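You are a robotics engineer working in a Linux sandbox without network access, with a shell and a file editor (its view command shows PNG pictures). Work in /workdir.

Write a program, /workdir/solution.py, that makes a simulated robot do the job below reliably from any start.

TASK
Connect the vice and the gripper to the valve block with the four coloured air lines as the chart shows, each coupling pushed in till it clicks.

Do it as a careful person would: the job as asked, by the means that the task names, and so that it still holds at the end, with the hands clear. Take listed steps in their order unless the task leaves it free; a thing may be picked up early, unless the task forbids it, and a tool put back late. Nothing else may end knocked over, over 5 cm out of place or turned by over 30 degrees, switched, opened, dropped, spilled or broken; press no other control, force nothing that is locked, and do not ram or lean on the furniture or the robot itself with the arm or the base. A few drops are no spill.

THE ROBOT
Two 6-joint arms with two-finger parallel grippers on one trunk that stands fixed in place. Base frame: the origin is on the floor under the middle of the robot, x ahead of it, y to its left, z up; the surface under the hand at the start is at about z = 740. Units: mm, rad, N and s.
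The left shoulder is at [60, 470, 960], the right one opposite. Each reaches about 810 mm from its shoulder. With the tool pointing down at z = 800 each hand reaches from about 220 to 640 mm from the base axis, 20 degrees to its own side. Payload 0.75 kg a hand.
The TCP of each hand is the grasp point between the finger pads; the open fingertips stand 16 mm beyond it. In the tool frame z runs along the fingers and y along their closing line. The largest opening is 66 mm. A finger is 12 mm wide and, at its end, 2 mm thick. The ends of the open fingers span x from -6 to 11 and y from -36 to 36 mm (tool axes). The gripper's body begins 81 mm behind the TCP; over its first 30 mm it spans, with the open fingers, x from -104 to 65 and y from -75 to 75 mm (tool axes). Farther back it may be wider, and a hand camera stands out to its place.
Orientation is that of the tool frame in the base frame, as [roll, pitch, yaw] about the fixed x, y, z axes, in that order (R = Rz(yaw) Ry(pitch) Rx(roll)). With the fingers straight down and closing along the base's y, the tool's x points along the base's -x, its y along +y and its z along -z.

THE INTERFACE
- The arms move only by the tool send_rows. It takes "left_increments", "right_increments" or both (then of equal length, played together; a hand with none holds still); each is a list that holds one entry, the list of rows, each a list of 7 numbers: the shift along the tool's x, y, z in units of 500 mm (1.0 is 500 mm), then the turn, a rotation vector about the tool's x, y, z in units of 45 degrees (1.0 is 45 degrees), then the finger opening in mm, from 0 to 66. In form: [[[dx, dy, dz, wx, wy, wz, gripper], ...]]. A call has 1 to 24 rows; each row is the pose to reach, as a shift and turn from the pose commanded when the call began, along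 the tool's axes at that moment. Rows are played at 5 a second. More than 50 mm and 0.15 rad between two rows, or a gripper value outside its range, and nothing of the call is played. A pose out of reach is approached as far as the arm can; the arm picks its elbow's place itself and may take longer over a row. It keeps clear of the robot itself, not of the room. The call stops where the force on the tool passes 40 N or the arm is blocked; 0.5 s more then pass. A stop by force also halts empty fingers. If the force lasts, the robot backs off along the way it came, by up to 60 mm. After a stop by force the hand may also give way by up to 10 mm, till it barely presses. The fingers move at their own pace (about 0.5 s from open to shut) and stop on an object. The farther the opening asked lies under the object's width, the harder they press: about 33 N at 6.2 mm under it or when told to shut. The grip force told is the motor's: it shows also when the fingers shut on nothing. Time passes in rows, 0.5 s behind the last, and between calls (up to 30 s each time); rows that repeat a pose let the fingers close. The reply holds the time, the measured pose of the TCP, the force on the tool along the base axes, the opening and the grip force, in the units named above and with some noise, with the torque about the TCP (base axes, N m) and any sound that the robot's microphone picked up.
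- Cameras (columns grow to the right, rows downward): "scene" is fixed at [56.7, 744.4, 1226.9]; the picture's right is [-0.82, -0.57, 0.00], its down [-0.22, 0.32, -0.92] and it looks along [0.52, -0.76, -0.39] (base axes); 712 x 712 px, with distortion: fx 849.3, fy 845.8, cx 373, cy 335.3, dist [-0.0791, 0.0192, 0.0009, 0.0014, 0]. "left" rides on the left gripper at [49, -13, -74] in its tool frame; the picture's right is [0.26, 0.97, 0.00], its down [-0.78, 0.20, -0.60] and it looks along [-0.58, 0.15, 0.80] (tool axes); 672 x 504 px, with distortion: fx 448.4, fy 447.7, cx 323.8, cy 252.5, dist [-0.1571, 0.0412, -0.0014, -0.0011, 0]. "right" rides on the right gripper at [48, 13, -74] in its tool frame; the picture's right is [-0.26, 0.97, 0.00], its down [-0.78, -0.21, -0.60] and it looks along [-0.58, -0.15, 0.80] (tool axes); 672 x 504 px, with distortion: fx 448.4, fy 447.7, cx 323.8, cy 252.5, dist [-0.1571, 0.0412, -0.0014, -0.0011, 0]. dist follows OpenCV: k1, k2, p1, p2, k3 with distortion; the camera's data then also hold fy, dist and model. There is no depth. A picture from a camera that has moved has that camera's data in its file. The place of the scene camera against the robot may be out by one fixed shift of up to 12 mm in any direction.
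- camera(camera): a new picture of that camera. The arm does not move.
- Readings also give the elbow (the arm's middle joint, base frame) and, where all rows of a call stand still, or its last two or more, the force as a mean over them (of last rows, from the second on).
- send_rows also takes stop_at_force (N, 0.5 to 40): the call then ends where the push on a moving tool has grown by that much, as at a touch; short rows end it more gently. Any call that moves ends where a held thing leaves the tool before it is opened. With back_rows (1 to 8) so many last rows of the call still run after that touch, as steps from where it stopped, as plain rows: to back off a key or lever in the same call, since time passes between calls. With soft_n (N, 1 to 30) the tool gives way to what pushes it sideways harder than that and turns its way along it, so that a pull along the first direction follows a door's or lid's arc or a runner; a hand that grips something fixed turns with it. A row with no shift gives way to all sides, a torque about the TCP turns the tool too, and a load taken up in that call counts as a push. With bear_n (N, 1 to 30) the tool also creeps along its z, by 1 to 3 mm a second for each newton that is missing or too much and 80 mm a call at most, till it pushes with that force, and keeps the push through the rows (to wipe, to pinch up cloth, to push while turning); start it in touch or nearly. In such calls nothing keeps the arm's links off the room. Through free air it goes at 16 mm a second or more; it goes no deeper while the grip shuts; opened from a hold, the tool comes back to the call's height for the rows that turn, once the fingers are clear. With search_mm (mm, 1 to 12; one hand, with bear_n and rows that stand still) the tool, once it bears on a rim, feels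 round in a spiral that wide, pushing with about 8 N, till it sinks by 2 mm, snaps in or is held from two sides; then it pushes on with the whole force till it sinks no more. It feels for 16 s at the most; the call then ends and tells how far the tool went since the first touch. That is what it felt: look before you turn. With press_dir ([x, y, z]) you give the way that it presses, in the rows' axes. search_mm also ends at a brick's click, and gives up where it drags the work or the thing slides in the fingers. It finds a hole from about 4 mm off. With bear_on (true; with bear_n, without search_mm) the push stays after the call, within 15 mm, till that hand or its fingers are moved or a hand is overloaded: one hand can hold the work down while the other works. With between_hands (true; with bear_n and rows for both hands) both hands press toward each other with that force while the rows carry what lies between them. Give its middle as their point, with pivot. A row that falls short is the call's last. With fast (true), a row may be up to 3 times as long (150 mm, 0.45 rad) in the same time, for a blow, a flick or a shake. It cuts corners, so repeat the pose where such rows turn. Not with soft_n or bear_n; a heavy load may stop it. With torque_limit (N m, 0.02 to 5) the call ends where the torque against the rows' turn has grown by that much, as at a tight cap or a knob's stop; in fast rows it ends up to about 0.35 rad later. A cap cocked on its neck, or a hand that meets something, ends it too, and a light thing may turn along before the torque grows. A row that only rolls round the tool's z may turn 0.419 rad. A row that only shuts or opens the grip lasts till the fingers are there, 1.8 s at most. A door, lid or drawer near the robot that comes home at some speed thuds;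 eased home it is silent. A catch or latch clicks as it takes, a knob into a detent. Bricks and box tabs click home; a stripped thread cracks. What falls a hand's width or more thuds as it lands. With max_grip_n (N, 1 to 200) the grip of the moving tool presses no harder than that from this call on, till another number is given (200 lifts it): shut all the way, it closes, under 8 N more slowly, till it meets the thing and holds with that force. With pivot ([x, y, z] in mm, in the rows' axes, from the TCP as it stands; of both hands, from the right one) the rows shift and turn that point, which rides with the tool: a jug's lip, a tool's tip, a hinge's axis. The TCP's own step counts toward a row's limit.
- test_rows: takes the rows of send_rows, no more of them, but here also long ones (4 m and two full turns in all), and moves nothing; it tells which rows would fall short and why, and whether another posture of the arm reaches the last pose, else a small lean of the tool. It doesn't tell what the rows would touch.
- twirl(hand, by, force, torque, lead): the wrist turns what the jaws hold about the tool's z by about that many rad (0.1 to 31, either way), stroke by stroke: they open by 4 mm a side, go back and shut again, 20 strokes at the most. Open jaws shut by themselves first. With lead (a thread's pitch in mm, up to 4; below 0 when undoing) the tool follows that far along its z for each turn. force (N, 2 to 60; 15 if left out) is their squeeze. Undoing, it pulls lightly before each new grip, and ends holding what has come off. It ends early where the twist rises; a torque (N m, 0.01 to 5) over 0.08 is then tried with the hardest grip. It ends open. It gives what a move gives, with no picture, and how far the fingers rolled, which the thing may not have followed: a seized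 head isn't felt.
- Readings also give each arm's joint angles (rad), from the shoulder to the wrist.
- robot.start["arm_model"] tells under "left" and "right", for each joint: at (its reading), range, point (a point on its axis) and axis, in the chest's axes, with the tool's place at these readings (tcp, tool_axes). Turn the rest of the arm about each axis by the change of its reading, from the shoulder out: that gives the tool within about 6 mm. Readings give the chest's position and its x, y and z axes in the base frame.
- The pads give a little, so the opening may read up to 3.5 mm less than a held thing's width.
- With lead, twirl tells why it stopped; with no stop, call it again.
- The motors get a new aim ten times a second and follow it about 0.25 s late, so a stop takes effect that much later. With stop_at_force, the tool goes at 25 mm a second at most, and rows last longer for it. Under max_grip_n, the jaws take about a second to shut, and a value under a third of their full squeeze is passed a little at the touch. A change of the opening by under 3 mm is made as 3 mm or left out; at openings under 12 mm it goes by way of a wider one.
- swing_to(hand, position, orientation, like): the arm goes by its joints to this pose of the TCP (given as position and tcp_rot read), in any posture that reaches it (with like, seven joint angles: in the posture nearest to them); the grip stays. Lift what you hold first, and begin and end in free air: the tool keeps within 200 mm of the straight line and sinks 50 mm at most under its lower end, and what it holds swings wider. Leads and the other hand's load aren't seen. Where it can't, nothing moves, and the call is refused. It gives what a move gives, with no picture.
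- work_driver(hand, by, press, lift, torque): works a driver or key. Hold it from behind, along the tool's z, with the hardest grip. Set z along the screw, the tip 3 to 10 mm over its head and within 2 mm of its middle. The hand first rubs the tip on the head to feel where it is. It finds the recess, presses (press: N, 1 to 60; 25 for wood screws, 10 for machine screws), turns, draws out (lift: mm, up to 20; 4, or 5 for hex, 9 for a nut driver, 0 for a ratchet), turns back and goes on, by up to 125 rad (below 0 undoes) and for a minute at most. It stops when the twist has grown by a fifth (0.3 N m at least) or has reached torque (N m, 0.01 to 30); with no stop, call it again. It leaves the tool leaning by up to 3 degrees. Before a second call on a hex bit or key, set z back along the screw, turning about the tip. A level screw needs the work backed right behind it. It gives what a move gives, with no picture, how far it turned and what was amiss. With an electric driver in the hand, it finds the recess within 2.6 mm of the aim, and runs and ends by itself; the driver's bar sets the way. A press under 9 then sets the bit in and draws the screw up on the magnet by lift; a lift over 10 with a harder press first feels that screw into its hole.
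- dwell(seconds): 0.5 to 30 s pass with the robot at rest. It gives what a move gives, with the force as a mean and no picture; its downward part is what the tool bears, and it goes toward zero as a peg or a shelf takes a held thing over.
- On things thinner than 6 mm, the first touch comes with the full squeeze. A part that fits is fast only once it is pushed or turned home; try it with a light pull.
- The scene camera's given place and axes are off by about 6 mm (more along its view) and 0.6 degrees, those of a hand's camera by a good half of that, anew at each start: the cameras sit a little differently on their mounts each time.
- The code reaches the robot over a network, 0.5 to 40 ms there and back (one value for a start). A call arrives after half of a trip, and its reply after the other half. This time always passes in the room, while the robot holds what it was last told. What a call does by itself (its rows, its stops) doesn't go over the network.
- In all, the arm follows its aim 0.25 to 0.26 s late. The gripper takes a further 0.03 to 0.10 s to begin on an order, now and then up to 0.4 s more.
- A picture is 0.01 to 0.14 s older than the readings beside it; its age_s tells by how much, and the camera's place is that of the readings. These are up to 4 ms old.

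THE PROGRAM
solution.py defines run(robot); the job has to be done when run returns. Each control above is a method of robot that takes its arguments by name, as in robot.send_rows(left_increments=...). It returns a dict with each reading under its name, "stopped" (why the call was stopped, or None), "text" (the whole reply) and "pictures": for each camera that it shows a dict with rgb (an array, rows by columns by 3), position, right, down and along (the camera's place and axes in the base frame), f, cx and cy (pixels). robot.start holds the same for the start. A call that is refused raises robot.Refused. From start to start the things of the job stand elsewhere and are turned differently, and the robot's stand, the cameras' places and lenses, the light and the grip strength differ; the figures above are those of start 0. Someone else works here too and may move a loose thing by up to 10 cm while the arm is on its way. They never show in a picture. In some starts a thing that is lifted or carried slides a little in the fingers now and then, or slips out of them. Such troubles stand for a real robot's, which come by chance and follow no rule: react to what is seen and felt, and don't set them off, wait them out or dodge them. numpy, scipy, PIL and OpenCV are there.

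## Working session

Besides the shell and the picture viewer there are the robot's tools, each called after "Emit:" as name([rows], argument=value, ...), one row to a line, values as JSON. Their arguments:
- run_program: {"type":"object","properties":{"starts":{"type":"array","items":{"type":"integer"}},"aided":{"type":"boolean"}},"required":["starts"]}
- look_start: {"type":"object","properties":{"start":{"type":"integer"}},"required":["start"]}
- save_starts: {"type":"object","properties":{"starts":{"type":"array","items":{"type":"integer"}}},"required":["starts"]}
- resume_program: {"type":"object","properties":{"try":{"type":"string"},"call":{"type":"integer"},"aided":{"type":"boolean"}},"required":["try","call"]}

Start 0 reads:
t: 0.0
left_position: [315.6, 159.2, 1099.3]
left_tcp_rot: [3.129, -0.01, 3.138]
left_force: [-0.6, 0.0, 0.2]
left_ft_torque: [-0.02, 0.05, 0.05]
left_width: 66.0
left_grasp_force: 0.1
left_joint angles: [0.883, 0.175, 0.0, 1.216, 0.0, 1.768, 0.878]
left_elbow: [130.0, 384.8, 1244.9]
right_position: [321.6, -143.8, 996.1]
right_tcp_rot: [-3.129, -0.01, -3.136]
right_force: [0.7, 0.1, 1.2]
right_ft_torque: [-0.02, 0.02, 0.01]
right_width: 66.0
right_grasp_force: 0.1
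right_joint angles: [0.894, 0.223, 0.0, 1.494, 0.002, 1.442, 0.888]
right_elbow: [137.9, -373.0, 1239.0]
chest position: [0.0, -0.0, 959.9]
chest axes: [[1.0, 0.0004, 0.0], [-0.0004, 1.0, 0.0], [0.0, 0.0, 1.0]]
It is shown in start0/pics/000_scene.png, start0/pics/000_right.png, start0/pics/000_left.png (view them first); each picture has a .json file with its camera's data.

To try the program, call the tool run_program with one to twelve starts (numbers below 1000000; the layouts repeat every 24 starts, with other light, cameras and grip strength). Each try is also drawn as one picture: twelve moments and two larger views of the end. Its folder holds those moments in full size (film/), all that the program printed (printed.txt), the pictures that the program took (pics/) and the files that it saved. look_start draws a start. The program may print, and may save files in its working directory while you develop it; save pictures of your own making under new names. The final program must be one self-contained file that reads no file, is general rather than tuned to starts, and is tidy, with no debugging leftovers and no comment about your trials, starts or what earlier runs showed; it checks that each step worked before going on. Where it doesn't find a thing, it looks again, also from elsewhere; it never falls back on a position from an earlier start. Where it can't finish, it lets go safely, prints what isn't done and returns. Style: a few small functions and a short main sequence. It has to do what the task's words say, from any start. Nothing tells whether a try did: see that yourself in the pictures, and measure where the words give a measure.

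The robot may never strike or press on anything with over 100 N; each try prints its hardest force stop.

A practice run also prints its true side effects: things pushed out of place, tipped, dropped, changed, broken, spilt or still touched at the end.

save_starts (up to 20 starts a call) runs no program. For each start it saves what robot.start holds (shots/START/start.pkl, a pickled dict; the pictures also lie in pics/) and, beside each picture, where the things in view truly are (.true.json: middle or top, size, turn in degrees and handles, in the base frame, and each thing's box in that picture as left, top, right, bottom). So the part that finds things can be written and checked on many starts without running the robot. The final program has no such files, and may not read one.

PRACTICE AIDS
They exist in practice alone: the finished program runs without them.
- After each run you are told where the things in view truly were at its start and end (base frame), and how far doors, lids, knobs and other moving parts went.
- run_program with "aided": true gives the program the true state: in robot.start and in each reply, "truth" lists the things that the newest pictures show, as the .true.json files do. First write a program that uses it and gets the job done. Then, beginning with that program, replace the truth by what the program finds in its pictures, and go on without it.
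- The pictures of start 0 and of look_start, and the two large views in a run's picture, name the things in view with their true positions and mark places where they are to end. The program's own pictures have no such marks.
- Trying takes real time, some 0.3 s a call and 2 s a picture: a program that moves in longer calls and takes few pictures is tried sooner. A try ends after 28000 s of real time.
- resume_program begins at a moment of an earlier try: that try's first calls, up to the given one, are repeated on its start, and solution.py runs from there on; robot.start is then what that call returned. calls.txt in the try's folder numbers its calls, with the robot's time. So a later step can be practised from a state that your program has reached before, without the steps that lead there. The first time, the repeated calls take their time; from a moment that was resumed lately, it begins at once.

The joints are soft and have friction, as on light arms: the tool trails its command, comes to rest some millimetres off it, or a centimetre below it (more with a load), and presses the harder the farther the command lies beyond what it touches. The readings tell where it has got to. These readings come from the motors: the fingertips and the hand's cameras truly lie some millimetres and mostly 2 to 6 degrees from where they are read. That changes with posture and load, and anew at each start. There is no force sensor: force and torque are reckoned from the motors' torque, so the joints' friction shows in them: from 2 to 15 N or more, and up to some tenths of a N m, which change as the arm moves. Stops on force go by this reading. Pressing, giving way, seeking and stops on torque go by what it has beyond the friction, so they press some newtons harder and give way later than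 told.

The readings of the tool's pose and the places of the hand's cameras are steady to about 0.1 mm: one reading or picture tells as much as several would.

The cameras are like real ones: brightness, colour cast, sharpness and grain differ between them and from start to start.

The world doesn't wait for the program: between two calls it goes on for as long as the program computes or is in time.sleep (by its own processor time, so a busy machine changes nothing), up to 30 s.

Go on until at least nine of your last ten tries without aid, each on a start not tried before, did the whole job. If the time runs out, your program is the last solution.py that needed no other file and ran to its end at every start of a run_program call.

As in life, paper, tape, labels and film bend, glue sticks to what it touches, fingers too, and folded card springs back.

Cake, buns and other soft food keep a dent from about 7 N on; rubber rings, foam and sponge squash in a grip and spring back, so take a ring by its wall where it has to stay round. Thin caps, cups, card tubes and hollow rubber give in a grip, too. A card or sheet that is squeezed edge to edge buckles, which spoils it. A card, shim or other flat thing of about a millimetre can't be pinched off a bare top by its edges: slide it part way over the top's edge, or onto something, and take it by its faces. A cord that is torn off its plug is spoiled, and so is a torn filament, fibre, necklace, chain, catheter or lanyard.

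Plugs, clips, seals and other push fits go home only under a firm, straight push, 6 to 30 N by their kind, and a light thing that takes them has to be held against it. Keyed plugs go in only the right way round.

```bash
cd /workdir; ls -laR . | head -50; nproc; free -g; python3 -c "import cv2, numpy, scipy; print(cv2.__version__, numpy.__version__, scipy.__version__)"; cat start0/pics/*.json
```

```text
.:
total 16
drwxr-xr-x  4 agent agent 4096 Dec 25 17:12 .
drwxr-xr-x 22 root  root  4096 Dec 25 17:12 ..
drwxr-xr-x  2 agent agent 4096 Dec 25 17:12 pics
drwxr-xr-x  3 agent agent 4096 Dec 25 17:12 start0

./pics:
total 8
drwxr-xr-x 2 agent agent 4096 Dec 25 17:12 .
drwxr-xr-x 4 agent agent 4096 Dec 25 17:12 ..

./start0:
total 12
drwxr-xr-x 3 agent agent 4096 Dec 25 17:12 .
drwxr-xr-x 4 agent agent 4096 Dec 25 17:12 ..
drwxr-xr-x 2 agent agent 4096 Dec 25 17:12 pics

./start0/pics:
total 1564
drwxr-xr-x 2 agent agent   4096 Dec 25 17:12 .
drwxr-xr-x 3 agent agent   4096 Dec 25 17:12 ..
-rw-r--r-- 1 agent agent    274 Jan  1  1970 000_left.json
-rw-r--r-- 1 agent agent 520179 Jan  1  1970 000_left.png
-rw-r--r-- 1 agent agent    278 Jan  1  1970 000_right.json
-rw-r--r-- 1 agent agent 418799 Jan  1  1970 000_right.png
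-rw-r--r-- 1 agent agent    273 Jan  1  1970 000_scene.json
-rw-r--r-- 1 agent agent 636963 Jan  1  1970 000_scene.png
2
               total        used        free      shared  buff/cache   available
Mem:               3           0           3           0           0           3
Swap:              0           0           0
4.12.0 2.3.5 1.16.1
{"position": [266.6, 145.9, 1173.7], "right": [-0.2531, 0.9673, 0.0153], "down": [0.7817, 0.1952, 0.5924], "along": [0.57, 0.1618, -0.8056], "f": 448.4, "cx": 323.8, "cy": 252.5, "fy": 447.7, "dist": [-0.1571, 0.0412, -0.0014, -0.0011, 0], "model": "radial", "age_s": 0.022}{"position": [273.1, -130.2, 1071.0], "right": [0.2501, 0.9681, -0.0135], "down": [0.7828, -0.194, 0.5911], "along": [0.5697, -0.1585, -0.8065], "f": 448.4, "cx": 323.8, "cy": 252.5, "fy": 447.7, "dist": [-0.1571, 0.0412, -0.0014, -0.0011, 0], "model": "radial", "age_s": 0.015}{"position": [56.7, 744.4, 1226.9], "right": [-0.8249, -0.5653, 0.0], "down": [-0.222, 0.3239, -0.9197], "along": [0.5198, -0.7586, -0.3927], "f": 849.3, "cx": 373.0, "cy": 335.3, "fy": 845.8, "dist": [-0.0791, 0.0192, 0.0009, 0.0014, 0], "model": "radial", "age_s": 0.077}
```

View /workdir/start0/pics/000_scene.png

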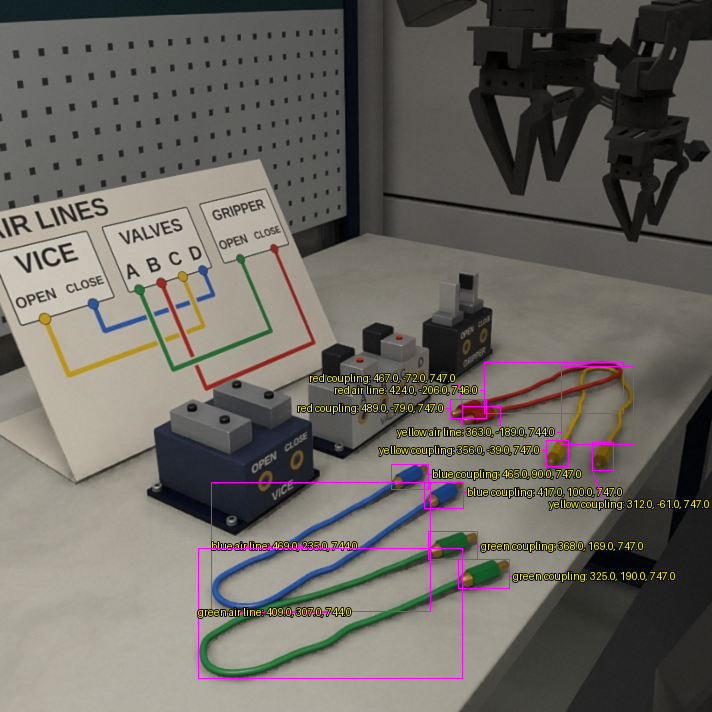

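View /workdir/start0/pics/000_left.png

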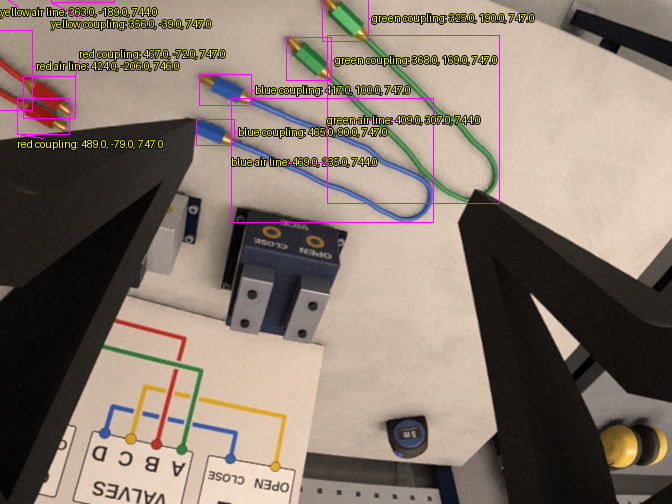

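View /workdir/start0/pics/000_right.png

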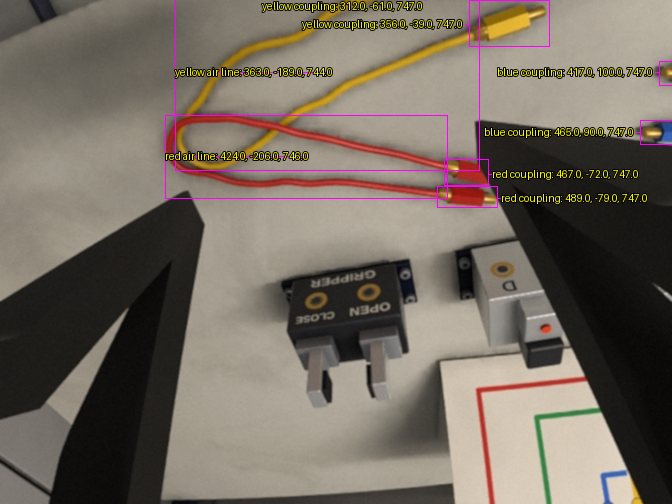

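Emit:
save_starts(starts=[0,1,2,3,4,5,6,7,8,9,10,11,12,13,14,15,16,17,18,19])

```text
shots/0: start.pkl, pics/000_scene.true.json, pics/000_right.true.json, pics/000_left.true.json
shots/1: start.pkl, pics/000_scene.true.json, pics/000_right.true.json, pics/000_left.true.json
shots/2: start.pkl, pics/000_scene.true.json, pics/000_right.true.json, pics/000_left.true.json
shots/3: start.pkl, pics/000_scene.true.json, pics/000_right.true.json, pics/000_left.true.json
shots/4: start.pkl, pics/000_scene.true.json, pics/000_right.true.json, pics/000_left.true.json
shots/5: start.pkl, pics/000_scene.true.json, pics/000_right.true.json, pics/000_left.true.json
shots/6: start.pkl, pics/000_scene.true.json, pics/000_right.true.json, pics/000_left.true.json
shots/7: start.pkl, pics/000_scene.true.json, pics/000_right.true.json, pics/000_left.true.json
shots/8: start.pkl, pics/000_scene.true.json, pics/000_right.true.json, pics/000_left.true.json
shots/9: start.pkl, pics/000_scene.true.json, pics/000_right.true.json, pics/000_left.true.json
shots/10: start.pkl, pics/000_scene.true.json, pics/000_right.true.json, pics/000_left.true.json
shots/11: start.pkl, pics/000_scene.true.json, pics/000_right.true.json, pics/000_left.true.json
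shots/12: start.pkl, pics/000_scene.true.json, pics/000_right.true.json, pics/000_left.true.json
shots/13: start.pkl, pics/000_scene.true.json, pics/000_right.true.json, pics/000_left.true.json
shots/14: start.pkl, pics/000_scene.true.json, pics/000_right.true.json, pics/000_left.true.json
shots/15: start.pkl, pics/000_scene.true.json, pics/000_right.true.json, pics/000_left.true.json
shots/16: start.pkl, pics/000_scene.true.json, pics/000_right.true.json, pics/000_left.true.json
shots/17: start.pkl, pics/000_scene.true.json, pics/000_right.true.json, pics/000_left.true.json
shots/18: start.pkl, pics/000_scene.true.json, pics/000_right.true.json, pics/000_left.true.json
shots/19: start.pkl, pics/000_scene.true.json, pics/000_right.true.json, pics/000_left.true.json
```

Emit:
save_starts(starts=[20,21,22,23])

```text
shots/20: start.pkl, pics/000_scene.true.json, pics/000_right.true.json, pics/000_left.true.json
shots/21: start.pkl, pics/000_scene.true.json, pics/000_right.true.json, pics/000_left.true.json
shots/22: start.pkl, pics/000_scene.true.json, pics/000_right.true.json, pics/000_left.true.json
shots/23: start.pkl, pics/000_scene.true.json, pics/000_right.true.json, pics/000_left.true.json
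```

```bash
cd /workdir; ls shots/0 shots/0/pics; cat shots/0/pics/000_scene.true.json; echo; python3 -c "
import pickle,pprint
d=pickle.load(open('shots/0/start.pkl','rb'))
for k,v in d.items():
    if k=='pictures':
        for c,p in v.items(): print(c,{a:(b if a!='rgb' else b.shape) for a,b in p.items()})
    else: print(k,':',v)
"
```

```text
shots/0:
pics
start.pkl

shots/0/pics:
000_left.json
000_left.png
000_left.true.json
000_right.json
000_right.png
000_right.true.json
000_scene.json
000_scene.png
000_scene.true.json
{"time_s": 0.0, "things": [{"name": "blue air line", "centre": [469.0, 235.0, 744.0], "corners": [[422.0, 122.0, 747.0], [469.0, 113.0, 747.0], [513.0, 328.0, 743.0], [472.0, 339.0, 743.0]], "top_z": 747.0, "box": [211, 482, 430, 611]}, {"name": "blue coupling", "centre": [417.0, 100.0, 747.0], "size": [15.0, 17.0, 50.0], "yaw": 53.0, "tilt": 90, "foot_top_z": [740.0, 755.0], "box": [424, 482, 463, 508]}, {"name": "blue coupling", "centre": [465.0, 90.0, 747.0], "size": [15.0, 17.0, 50.0], "yaw": 92.0, "tilt": 90, "foot_top_z": [740.0, 755.0], "box": [391, 464, 428, 489]}, {"name": "yellow air line", "centre": [363.0, -189.0, 744.0], "corners": [[315.0, -84.0, 747.0], [380.0, -293.0, 743.0], [409.0, -288.0, 743.0], [359.0, -62.0, 747.0]], "top_z": 747.0, "box": [561, 366, 633, 444]}, {"name": "yellow coupling", "centre": [312.0, -61.0, 747.0], "size": [15.0, 17.0, 50.0], "yaw": 19.0, "tilt": 90, "foot_top_z": [740.0, 755.0], "box": [592, 442, 613, 470]}, {"name": "yellow coupling", "centre": [356.0, -39.0, 747.0], "size": [15.0, 17.0, 50.0], "yaw": 98.0, "tilt": 90, "foot_top_z": [740.0, 755.0], "box": [546, 440, 568, 466]}, {"name": "red air line", "centre": [424.0, -206.0, 746.0], "corners": [[371.0, -289.0, 749.0], [401.0, -307.0, 745.0], [481.0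, -101.0, 747.0], [457.0, -92.0, 747.0]], "top_z": 750.0, "box": [484, 362, 623, 413]}, {"name": "red coupling", "centre": [467.0, -72.0, 747.0], "size": [15.0, 17.0, 50.0], "yaw": 161.0, "tilt": 90, "foot_top_z": [740.0, 755.0], "box": [462, 406, 500, 425]}, {"name": "red coupling", "centre": [489.0, -79.0, 747.0], "size": [15.0, 17.0, 50.0], "yaw": 154.0, "tilt": 90, "foot_top_z": [740.0, 755.0], "box": [450, 399, 486, 418]}, {"name": "green air line", "centre": [409.0, 307.0, 744.0], "corners": [[335.0, 211.0, 747.0], [378.0, 189.0, 747.0], [470.0, 385.0, 743.0], [434.0, 404.0, 743.0]], "top_z": 747.0, "box": [198, 548, 462, 678]}, {"name": "green coupling", "centre": [325.0, 190.0, 747.0], "size": [15.0, 17.0, 50.0], "yaw": 82.0, "tilt": 90, "foot_top_z": [740.0, 755.0], "box": [458, 559, 509, 588]}, {"name": "green coupling", "centre": [368.0, 169.0, 747.0], "size": [15.0, 17.0, 50.0], "yaw": 51.0, "tilt": 90, "foot_top_z": [740.0, 755.0], "box": [428, 531, 477, 559]}]}
stopped : None
text : t: 0.0
left_position: [315.6, 159.2, 1099.3]
left_tcp_rot: [3.129, -0.01, 3.138]
left_force: [-0.6, 0.0, 0.2]
left_ft_torque: [-0.02, 0.05, 0.05]
left_width: 66.0
left_grasp_force: 0.1
left_joint angles: [0.883, 0.175, 0.0, 1.216, 0.0, 1.768, 0.878]
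left_elbow: [130.0, 384.8, 1244.9]
right_position: [321.6, -143.8, 996.1]
right_tcp_rot: [-3.129, -0.01, -3.136]
right_force: [0.7, 0.1, 1.2]
right_ft_torque: [-0.02, 0.02, 0.01]
right_width: 66.0
right_grasp_force: 0.1
right_joint angles: [0.894, 0.223, 0.0, 1.494, 0.002, 1.442, 0.888]
right_elbow: [137.9, -373.0, 1239.0]
chest position: [0.0, -0.0, 959.9]
chest axes: [[1.0, 0.0004, 0.0], [-0.0004, 1.0, 0.0], [0.0, 0.0, 1.0]]
t : 0.0
left_position : [315.6, 159.2, 1099.3]
left_tcp_rot : [3.129, -0.01, 3.138]
left_force : [-0.6, 0.0, 0.2]
left_ft_torque : [-0.02, 0.05, 0.05]
left_width : 66.0
left_grasp_force : 0.1
left_joint angles : [0.883, 0.175, 0.0, 1.216, 0.0, 1.768, 0.878]
left_elbow : [130.0, 384.8, 1244.9]
right_position : [321.6, -143.8, 996.1]
right_tcp_rot : [-3.129, -0.01, -3.136]
right_force : [0.7, 0.1, 1.2]
right_ft_torque : [-0.02, 0.02, 0.01]
right_width : 66.0
right_grasp_force : 0.1
right_joint angles : [0.894, 0.223, 0.0, 1.494, 0.002, 1.442, 0.888]
right_elbow : [137.9, -373.0, 1239.0]
chest position : [0.0, -0.0, 959.9]
chest axes : [[1.0, 0.0004, 0.0], [-0.0004, 1.0, 0.0], [0.0, 0.0, 1.0]]
scene {'position': array([  56.7,  744.4, 1226.9]), 'right': array([-0.8249, -0.5653,  0.    ]), 'down': array([-0.222 ,  0.3239, -0.9197]), 'along': array([ 0.5198, -0.7586, -0.3927]), 'f': 849.3, 'cx': 373.0, 'cy': 335.3, 'fy': 845.8, 'dist': array([-0.0791,  0.0192,  0.0009,  0.0014,  0.    ]), 'model': 'radial', 'age_s': 0.077, 'rgb': (712, 712, 3)}
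right {'position': array([ 273.1, -130.2, 1071. ]), 'right': array([ 0.2501,  0.9681, -0.0135]), 'down': array([ 0.7828, -0.194 ,  0.5911]), 'along': array([ 0.5697, -0.1585, -0.8065]), 'f': 448.4, 'cx': 323.8, 'cy': 252.5, 'fy': 447.7, 'dist': array([-0.1571,  0.0412, -0.0014, -0.0011,  0.    ]), 'model': 'radial', 'age_s': 0.015, 'rgb': (504, 672, 3)}
left {'position': array([ 266.6,  145.9, 1173.7]), 'right': array([-0.2531,  0.9673,  0.0153]), 'down': array([0.7817, 0.1952, 0.5924]), 'along': array([ 0.57  ,  0.1618, -0.8056]), 'f': 448.4, 'cx': 323.8, 'cy': 252.5, 'fy': 447.7, 'dist': array([-0.1571,  0.0412, -0.0014, -0.0011,  0.    ]), 'model': 'radial', 'age_s': 0.022, 'rgb': (504, 672, 3)}
arm_model : {'left': {'at': [0.88261, 0.17436, 0.0, 1.21649, 0.00017, 1.76767, 0.87755], 'range': [[-3.05433, 3.05433], [-1.81514, 1.22173], [0.0, 0.0], [0.03491, 3.10669], [-3.05433, 3.05433], [-1.8326, 2.19911], [-3.05433, 3.05433]], 'point': [[60.0, 470.0, -48.0], [60.0, 470.0, 0.0], [60.0, 470.0, 0.0], [130.3, 384.5, 285.1], [255.3, 232.5, 320.9], [317.8, 156.5, 338.8], [316.6, 157.9, 234.1]], 'axis': [[0.0, 0.0, -1.0], [0.7724, 0.6351, 0.0], [0.0, 0.0, 0.0], [0.7724, 0.6351, 0.0], [-0.6249, 0.7599, -0.179], [0.7724, 0.6351, -0.0002], [0.0108, -0.0129, 0.9999]], 'slides': [False, False, False, False, False, False, False], 'tcp': [315.7, 159.1, 139.1], 'tool_axes': [[-0.9999, 0.0042, 0.0101], [0.0044, 0.9999, 0.0128], [-0.01, 0.0129, -0.9999]]}, 'right': {'at': [0.89431, 0.22305, 0.0, 1.49383, 0.00192, 1.44147, 0.88872], 'range': [[-3.05433, 3.05433], [-1.81514, 1.22173], [0.0, 0.0], [0.03491, 3.10669], [-3.05433, 3.05433], [-1.8326, 2.19911], [-3.05433, 3.05433]], 'point': [[60.0, -470.0, -48.1], [60.0, -470.0, 0.0], [60.0, -470.0, 0.0], [137.9, -373.0, 279.4], [261.8, -218.7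, 250.3], [323.7, -141.5, 235.8], [322.5, -142.8, 131.0]], 'axis': [[0.0, 0.0, 1.0], [-0.7798, 0.6261, 0.0], [0.0, 0.0, 0.0], [-0.7798, 0.6261, 0.0], [0.6194, 0.7715, -0.1454], [-0.7796, 0.6263, 0.0019], [-0.0118, -0.0117, -0.9999]], 'slides': [False, False, False, False, False, False, False], 'tcp': [321.4, -143.9, 36.1], 'tool_axes': [[-0.9999, -0.0044, 0.0111], [-0.0045, 0.9999, -0.0117], [-0.011, -0.0117, -0.9999]]}}
```

```bash
cd /workdir; mkdir -p v; python3 -c "
import cv2,numpy as np
for g in range(4):
    ims=[cv2.resize(cv2.imread(f'shots/{s}/pics/000_scene.png'),(600,600),interpolation=cv2.INTER_AREA) for s in range(g*6,g*6+6)]
    for i,im in enumerate(ims): cv2.putText(im,str(g*6+i),(5,25),0,1,(0,255,255),2)
    cv2.imwrite(f'v/scenes{g}.png',np.vstack([np.hstack(ims[:3]),np.hstack(ims[3:])]))
"
```

```text
(no output)
```

View /workdir/v/scenes0.png

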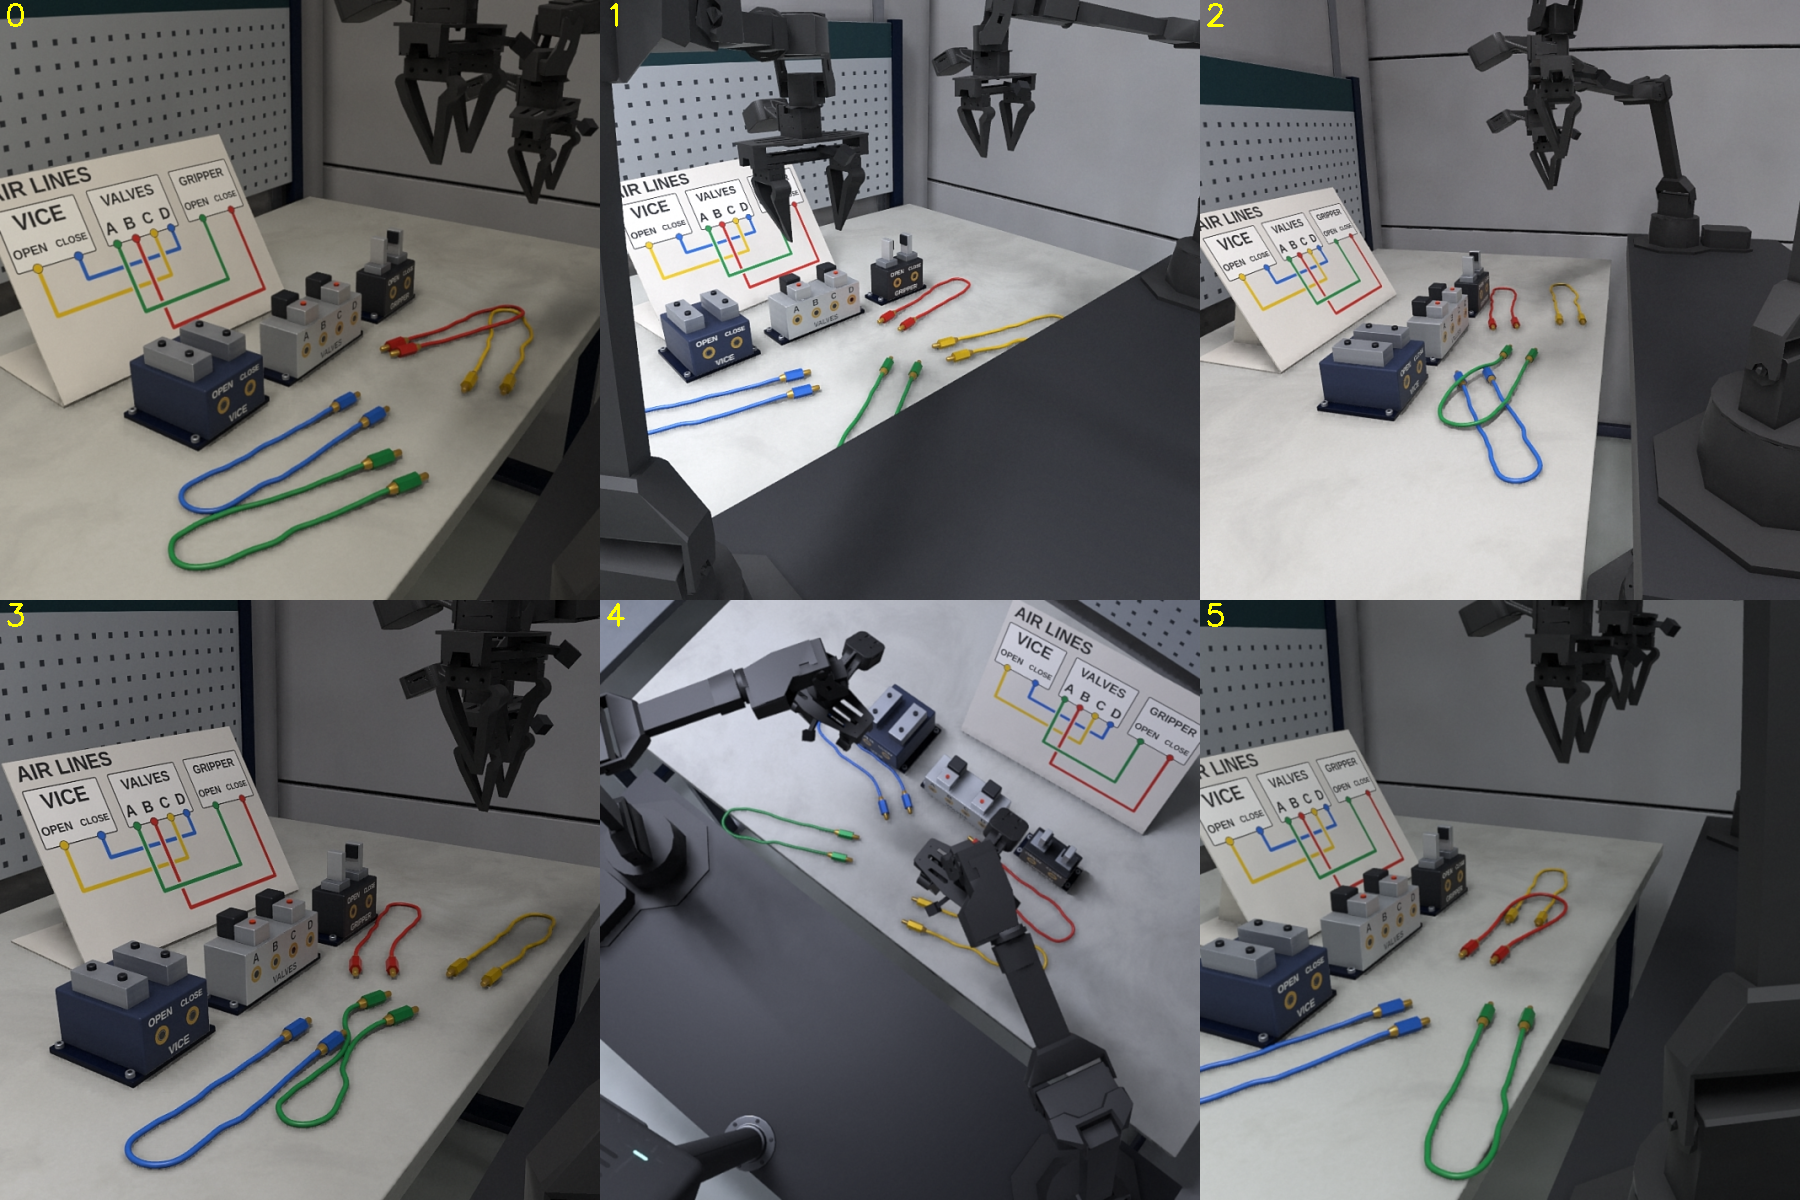

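View /workdir/v/scenes1.png

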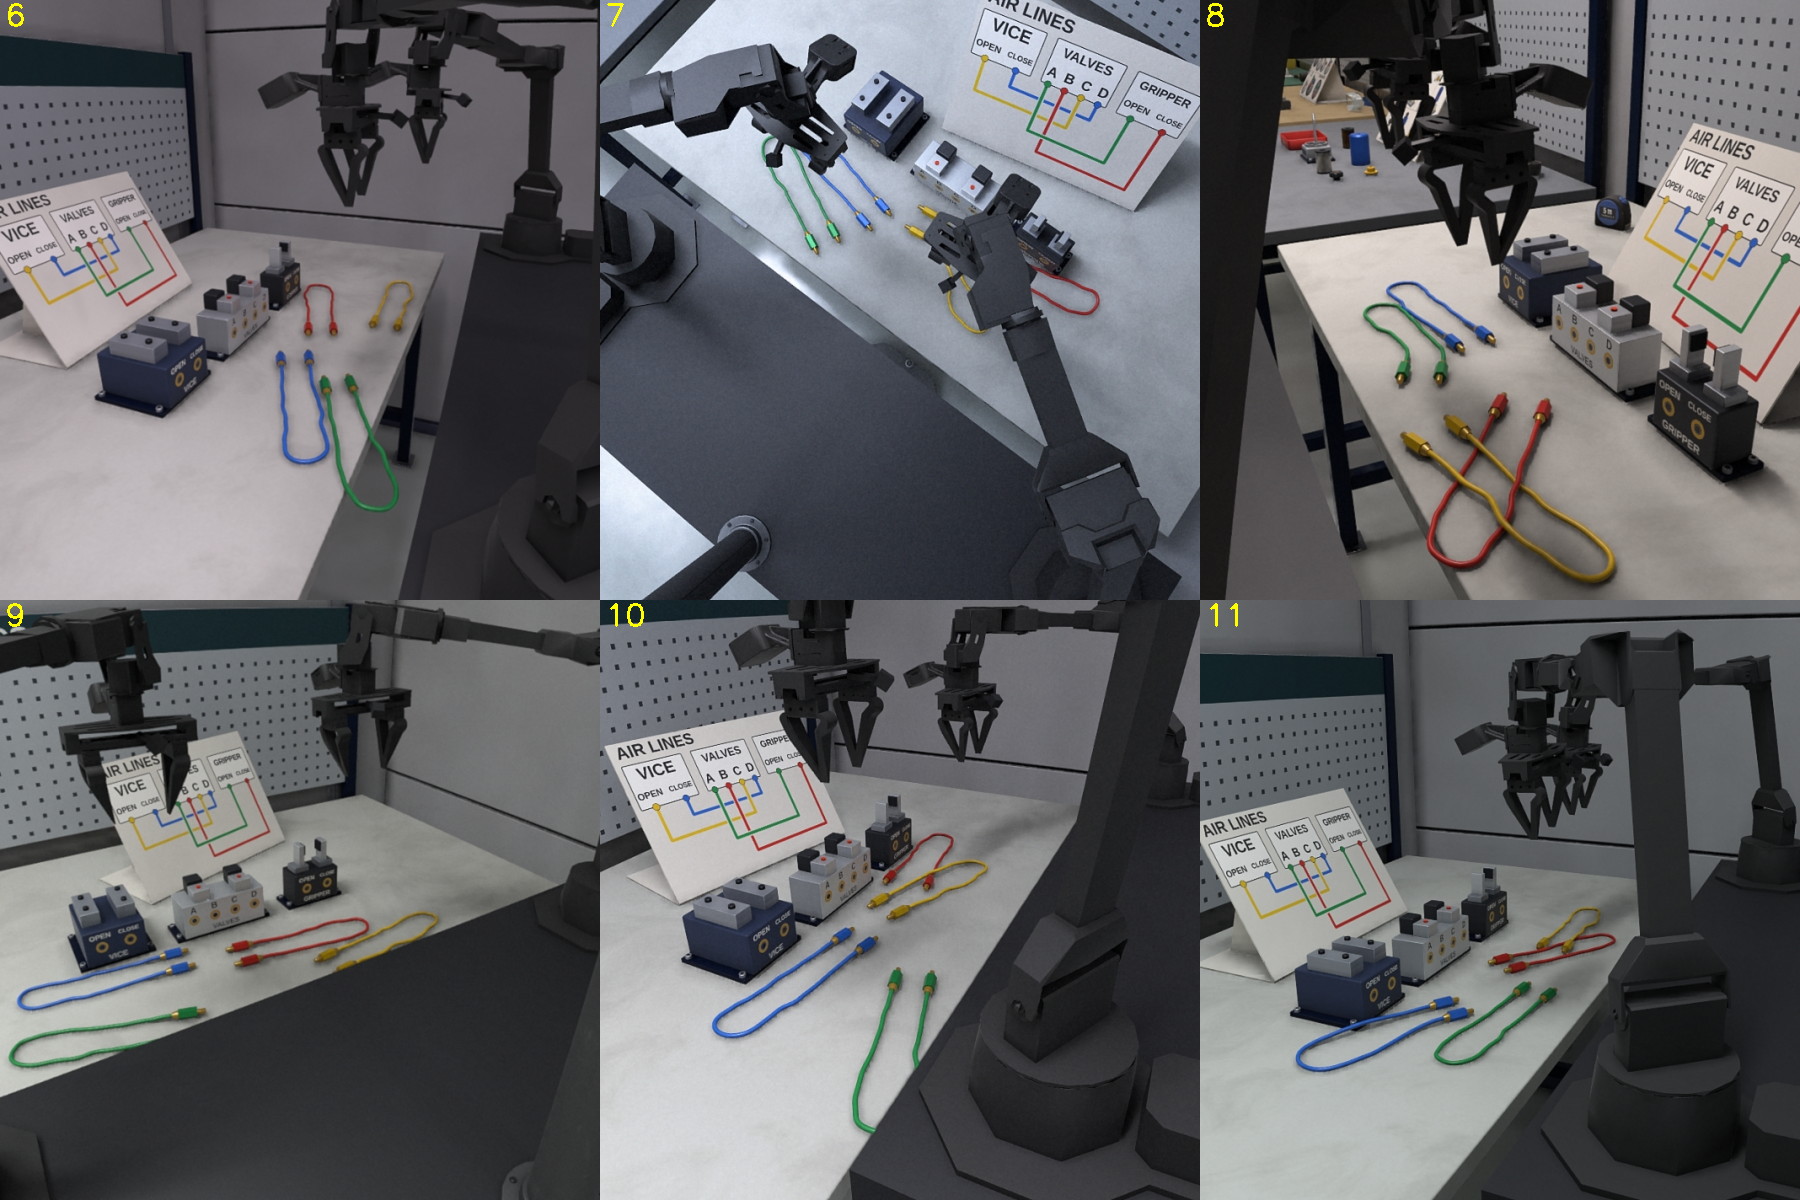

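View /workdir/v/scenes2.png

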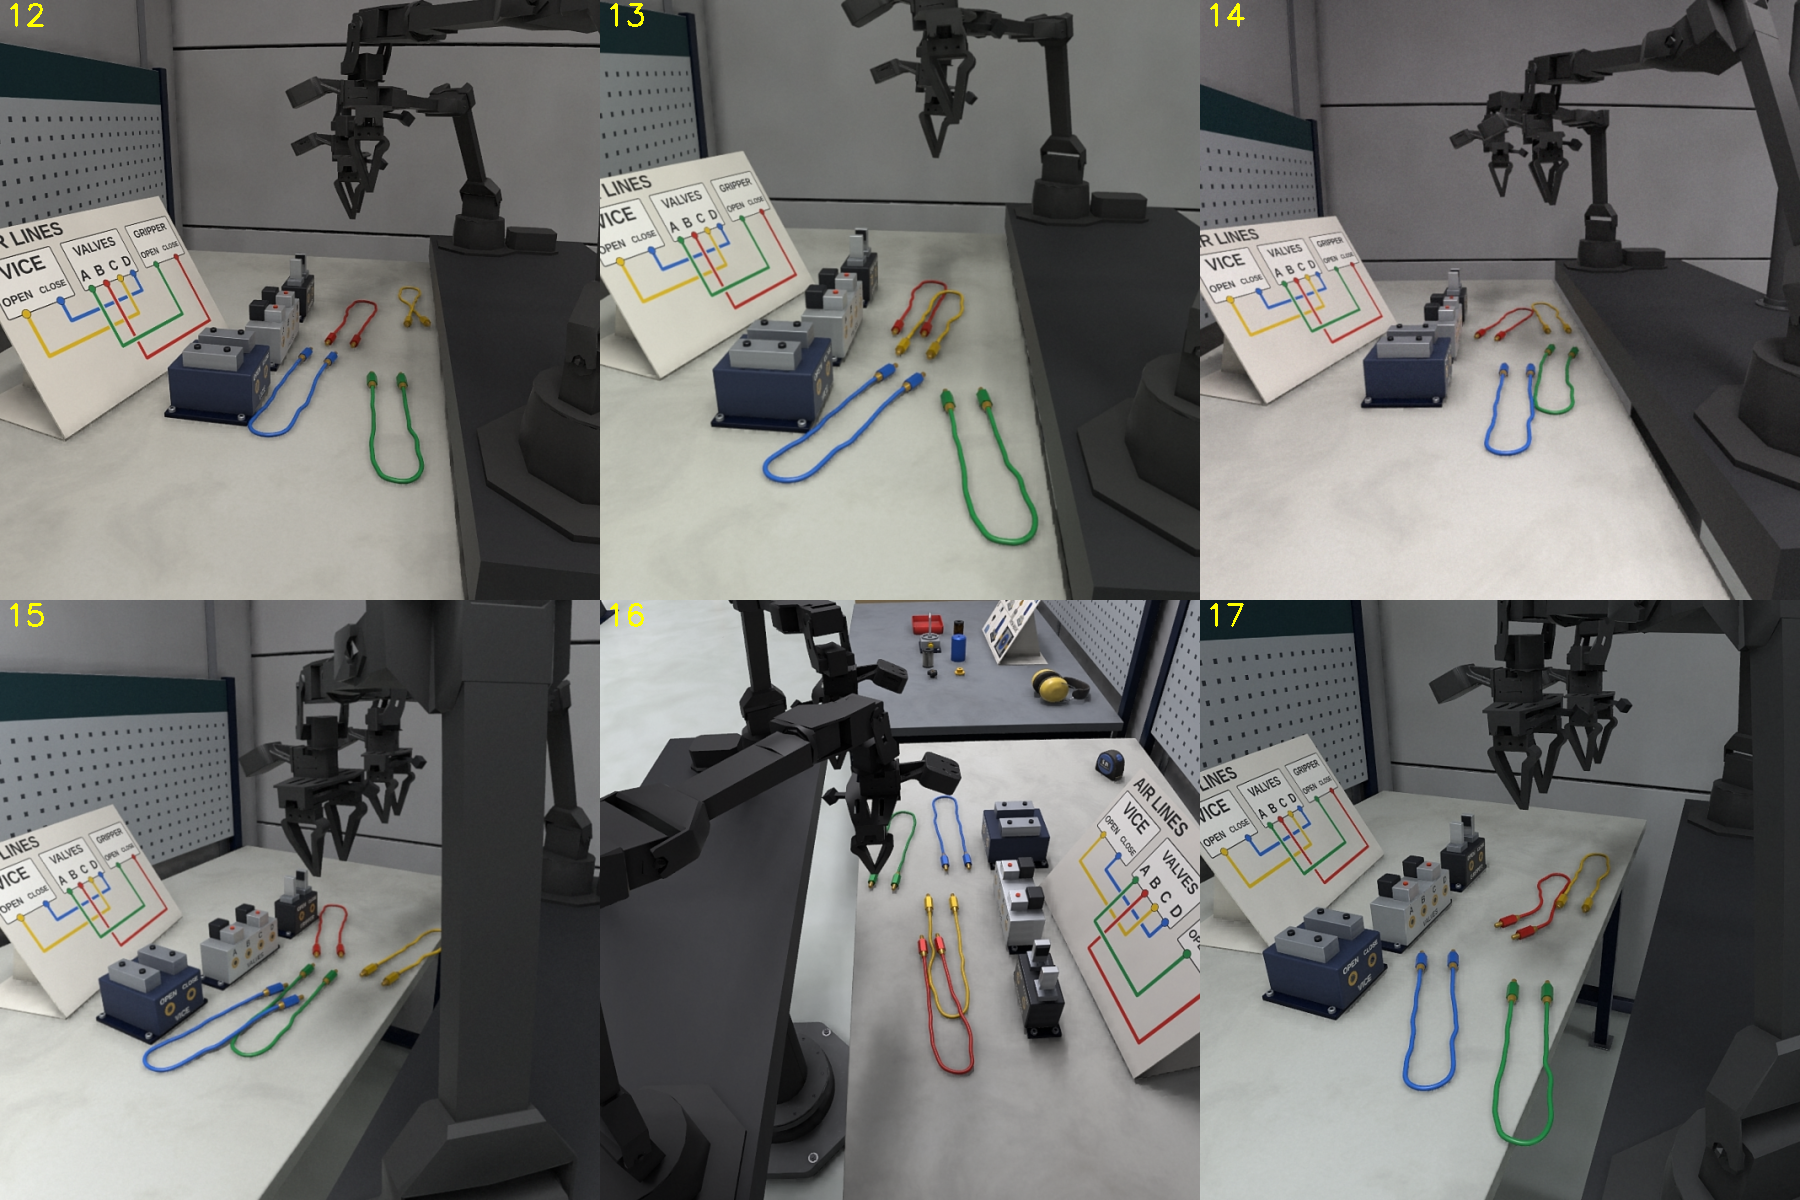

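View /workdir/v/scenes3.png

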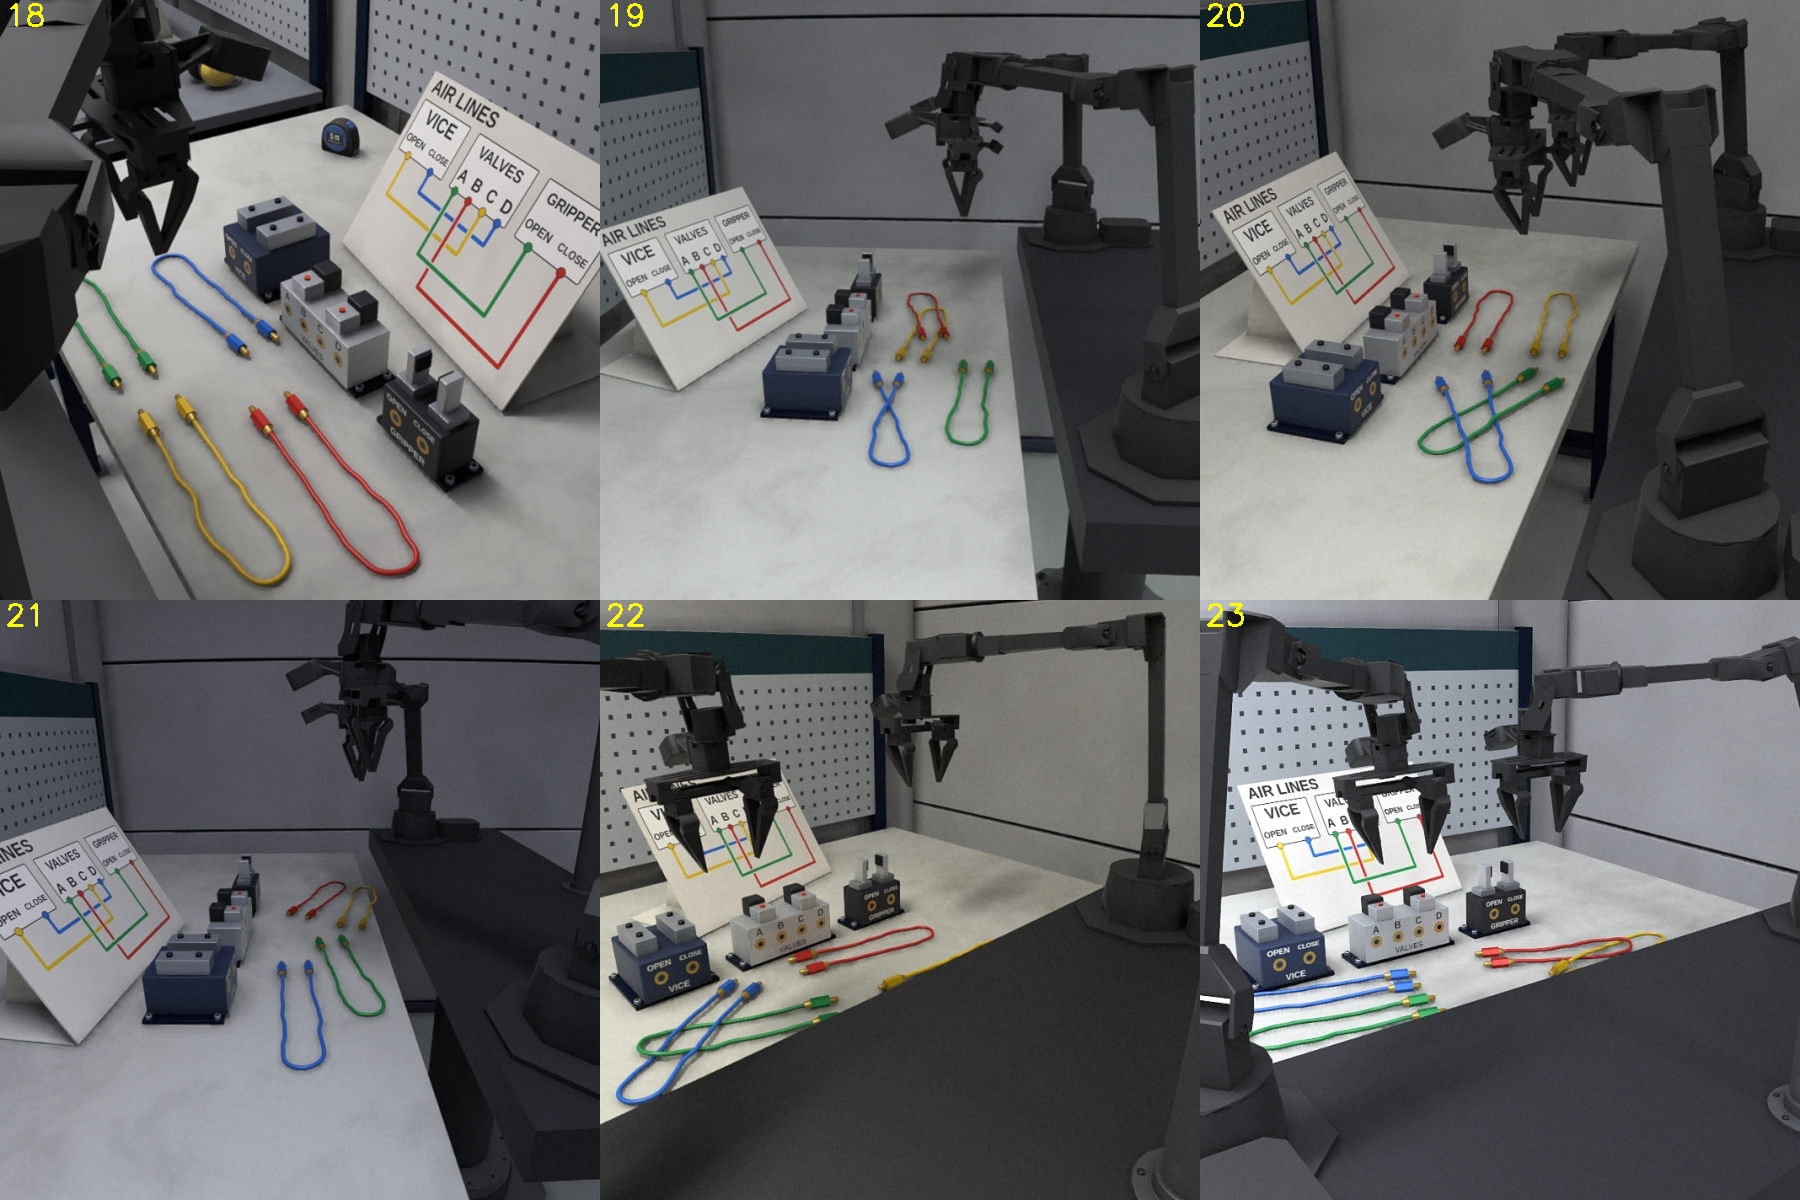

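```bash
cd /workdir; python3 -c "
import cv2,numpy as np
ims=[]
for s in [1,2,3,8,16,23]:
    for c in ['right','left']:
        im=cv2.resize(cv2.imread(f'shots/{s}/pics/000_{c}.png'),(448,336),interpolation=cv2.INTER_AREA); cv2.putText(im,f'{s}{c}',(5,25),0,1,(0,255,255),2); ims.append(im)
cv2.imwrite('v/hands.png',np.vstack([np.hstack(ims[i:i+4]) for i in (0,4,8)]))
import json,pickle
for s in range(24):
    d=pickle.load(open(f'shots/{s}/start.pkl','rb'))
    T={}
    for c in ['scene','left','right']:
        for t in json.load(open(f'shots/{s}/pics/000_{c}.true.json'))['things']:
            T[(t['name'],tuple(t['centre']))]=t
    print(s,' '.join(f'{k[0][0]}({k[1][0]:.0f},{k[1][1]:.0f},{k[1][2]:.0f})' for k in sorted(T) if 'coupling' in k[0]), [k for k in T if 'coupling' not in k[0] and 'line' not in k[0]], d['chest position'], np.round(d['left']['f']), d['arm_model']['left']['point'][0])
"
```

```text
Traceback (most recent call last):
  File "<string>", line 15, in <module>
    print(s,' '.join(f'{k[0][0]}({k[1][0]:.0f},{k[1][1]:.0f},{k[1][2]:.0f})' for k in sorted(T) if 'coupling' in k[0]), [k for k in T if 'coupling' not in k[0] and 'line' not in k[0]], d['chest position'], np.round(d['left']['f']), d['arm_model']['left']['point'][0])
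                                                                                                                                                                                                                       ~^^^^^^^^
KeyError: 'left'
```

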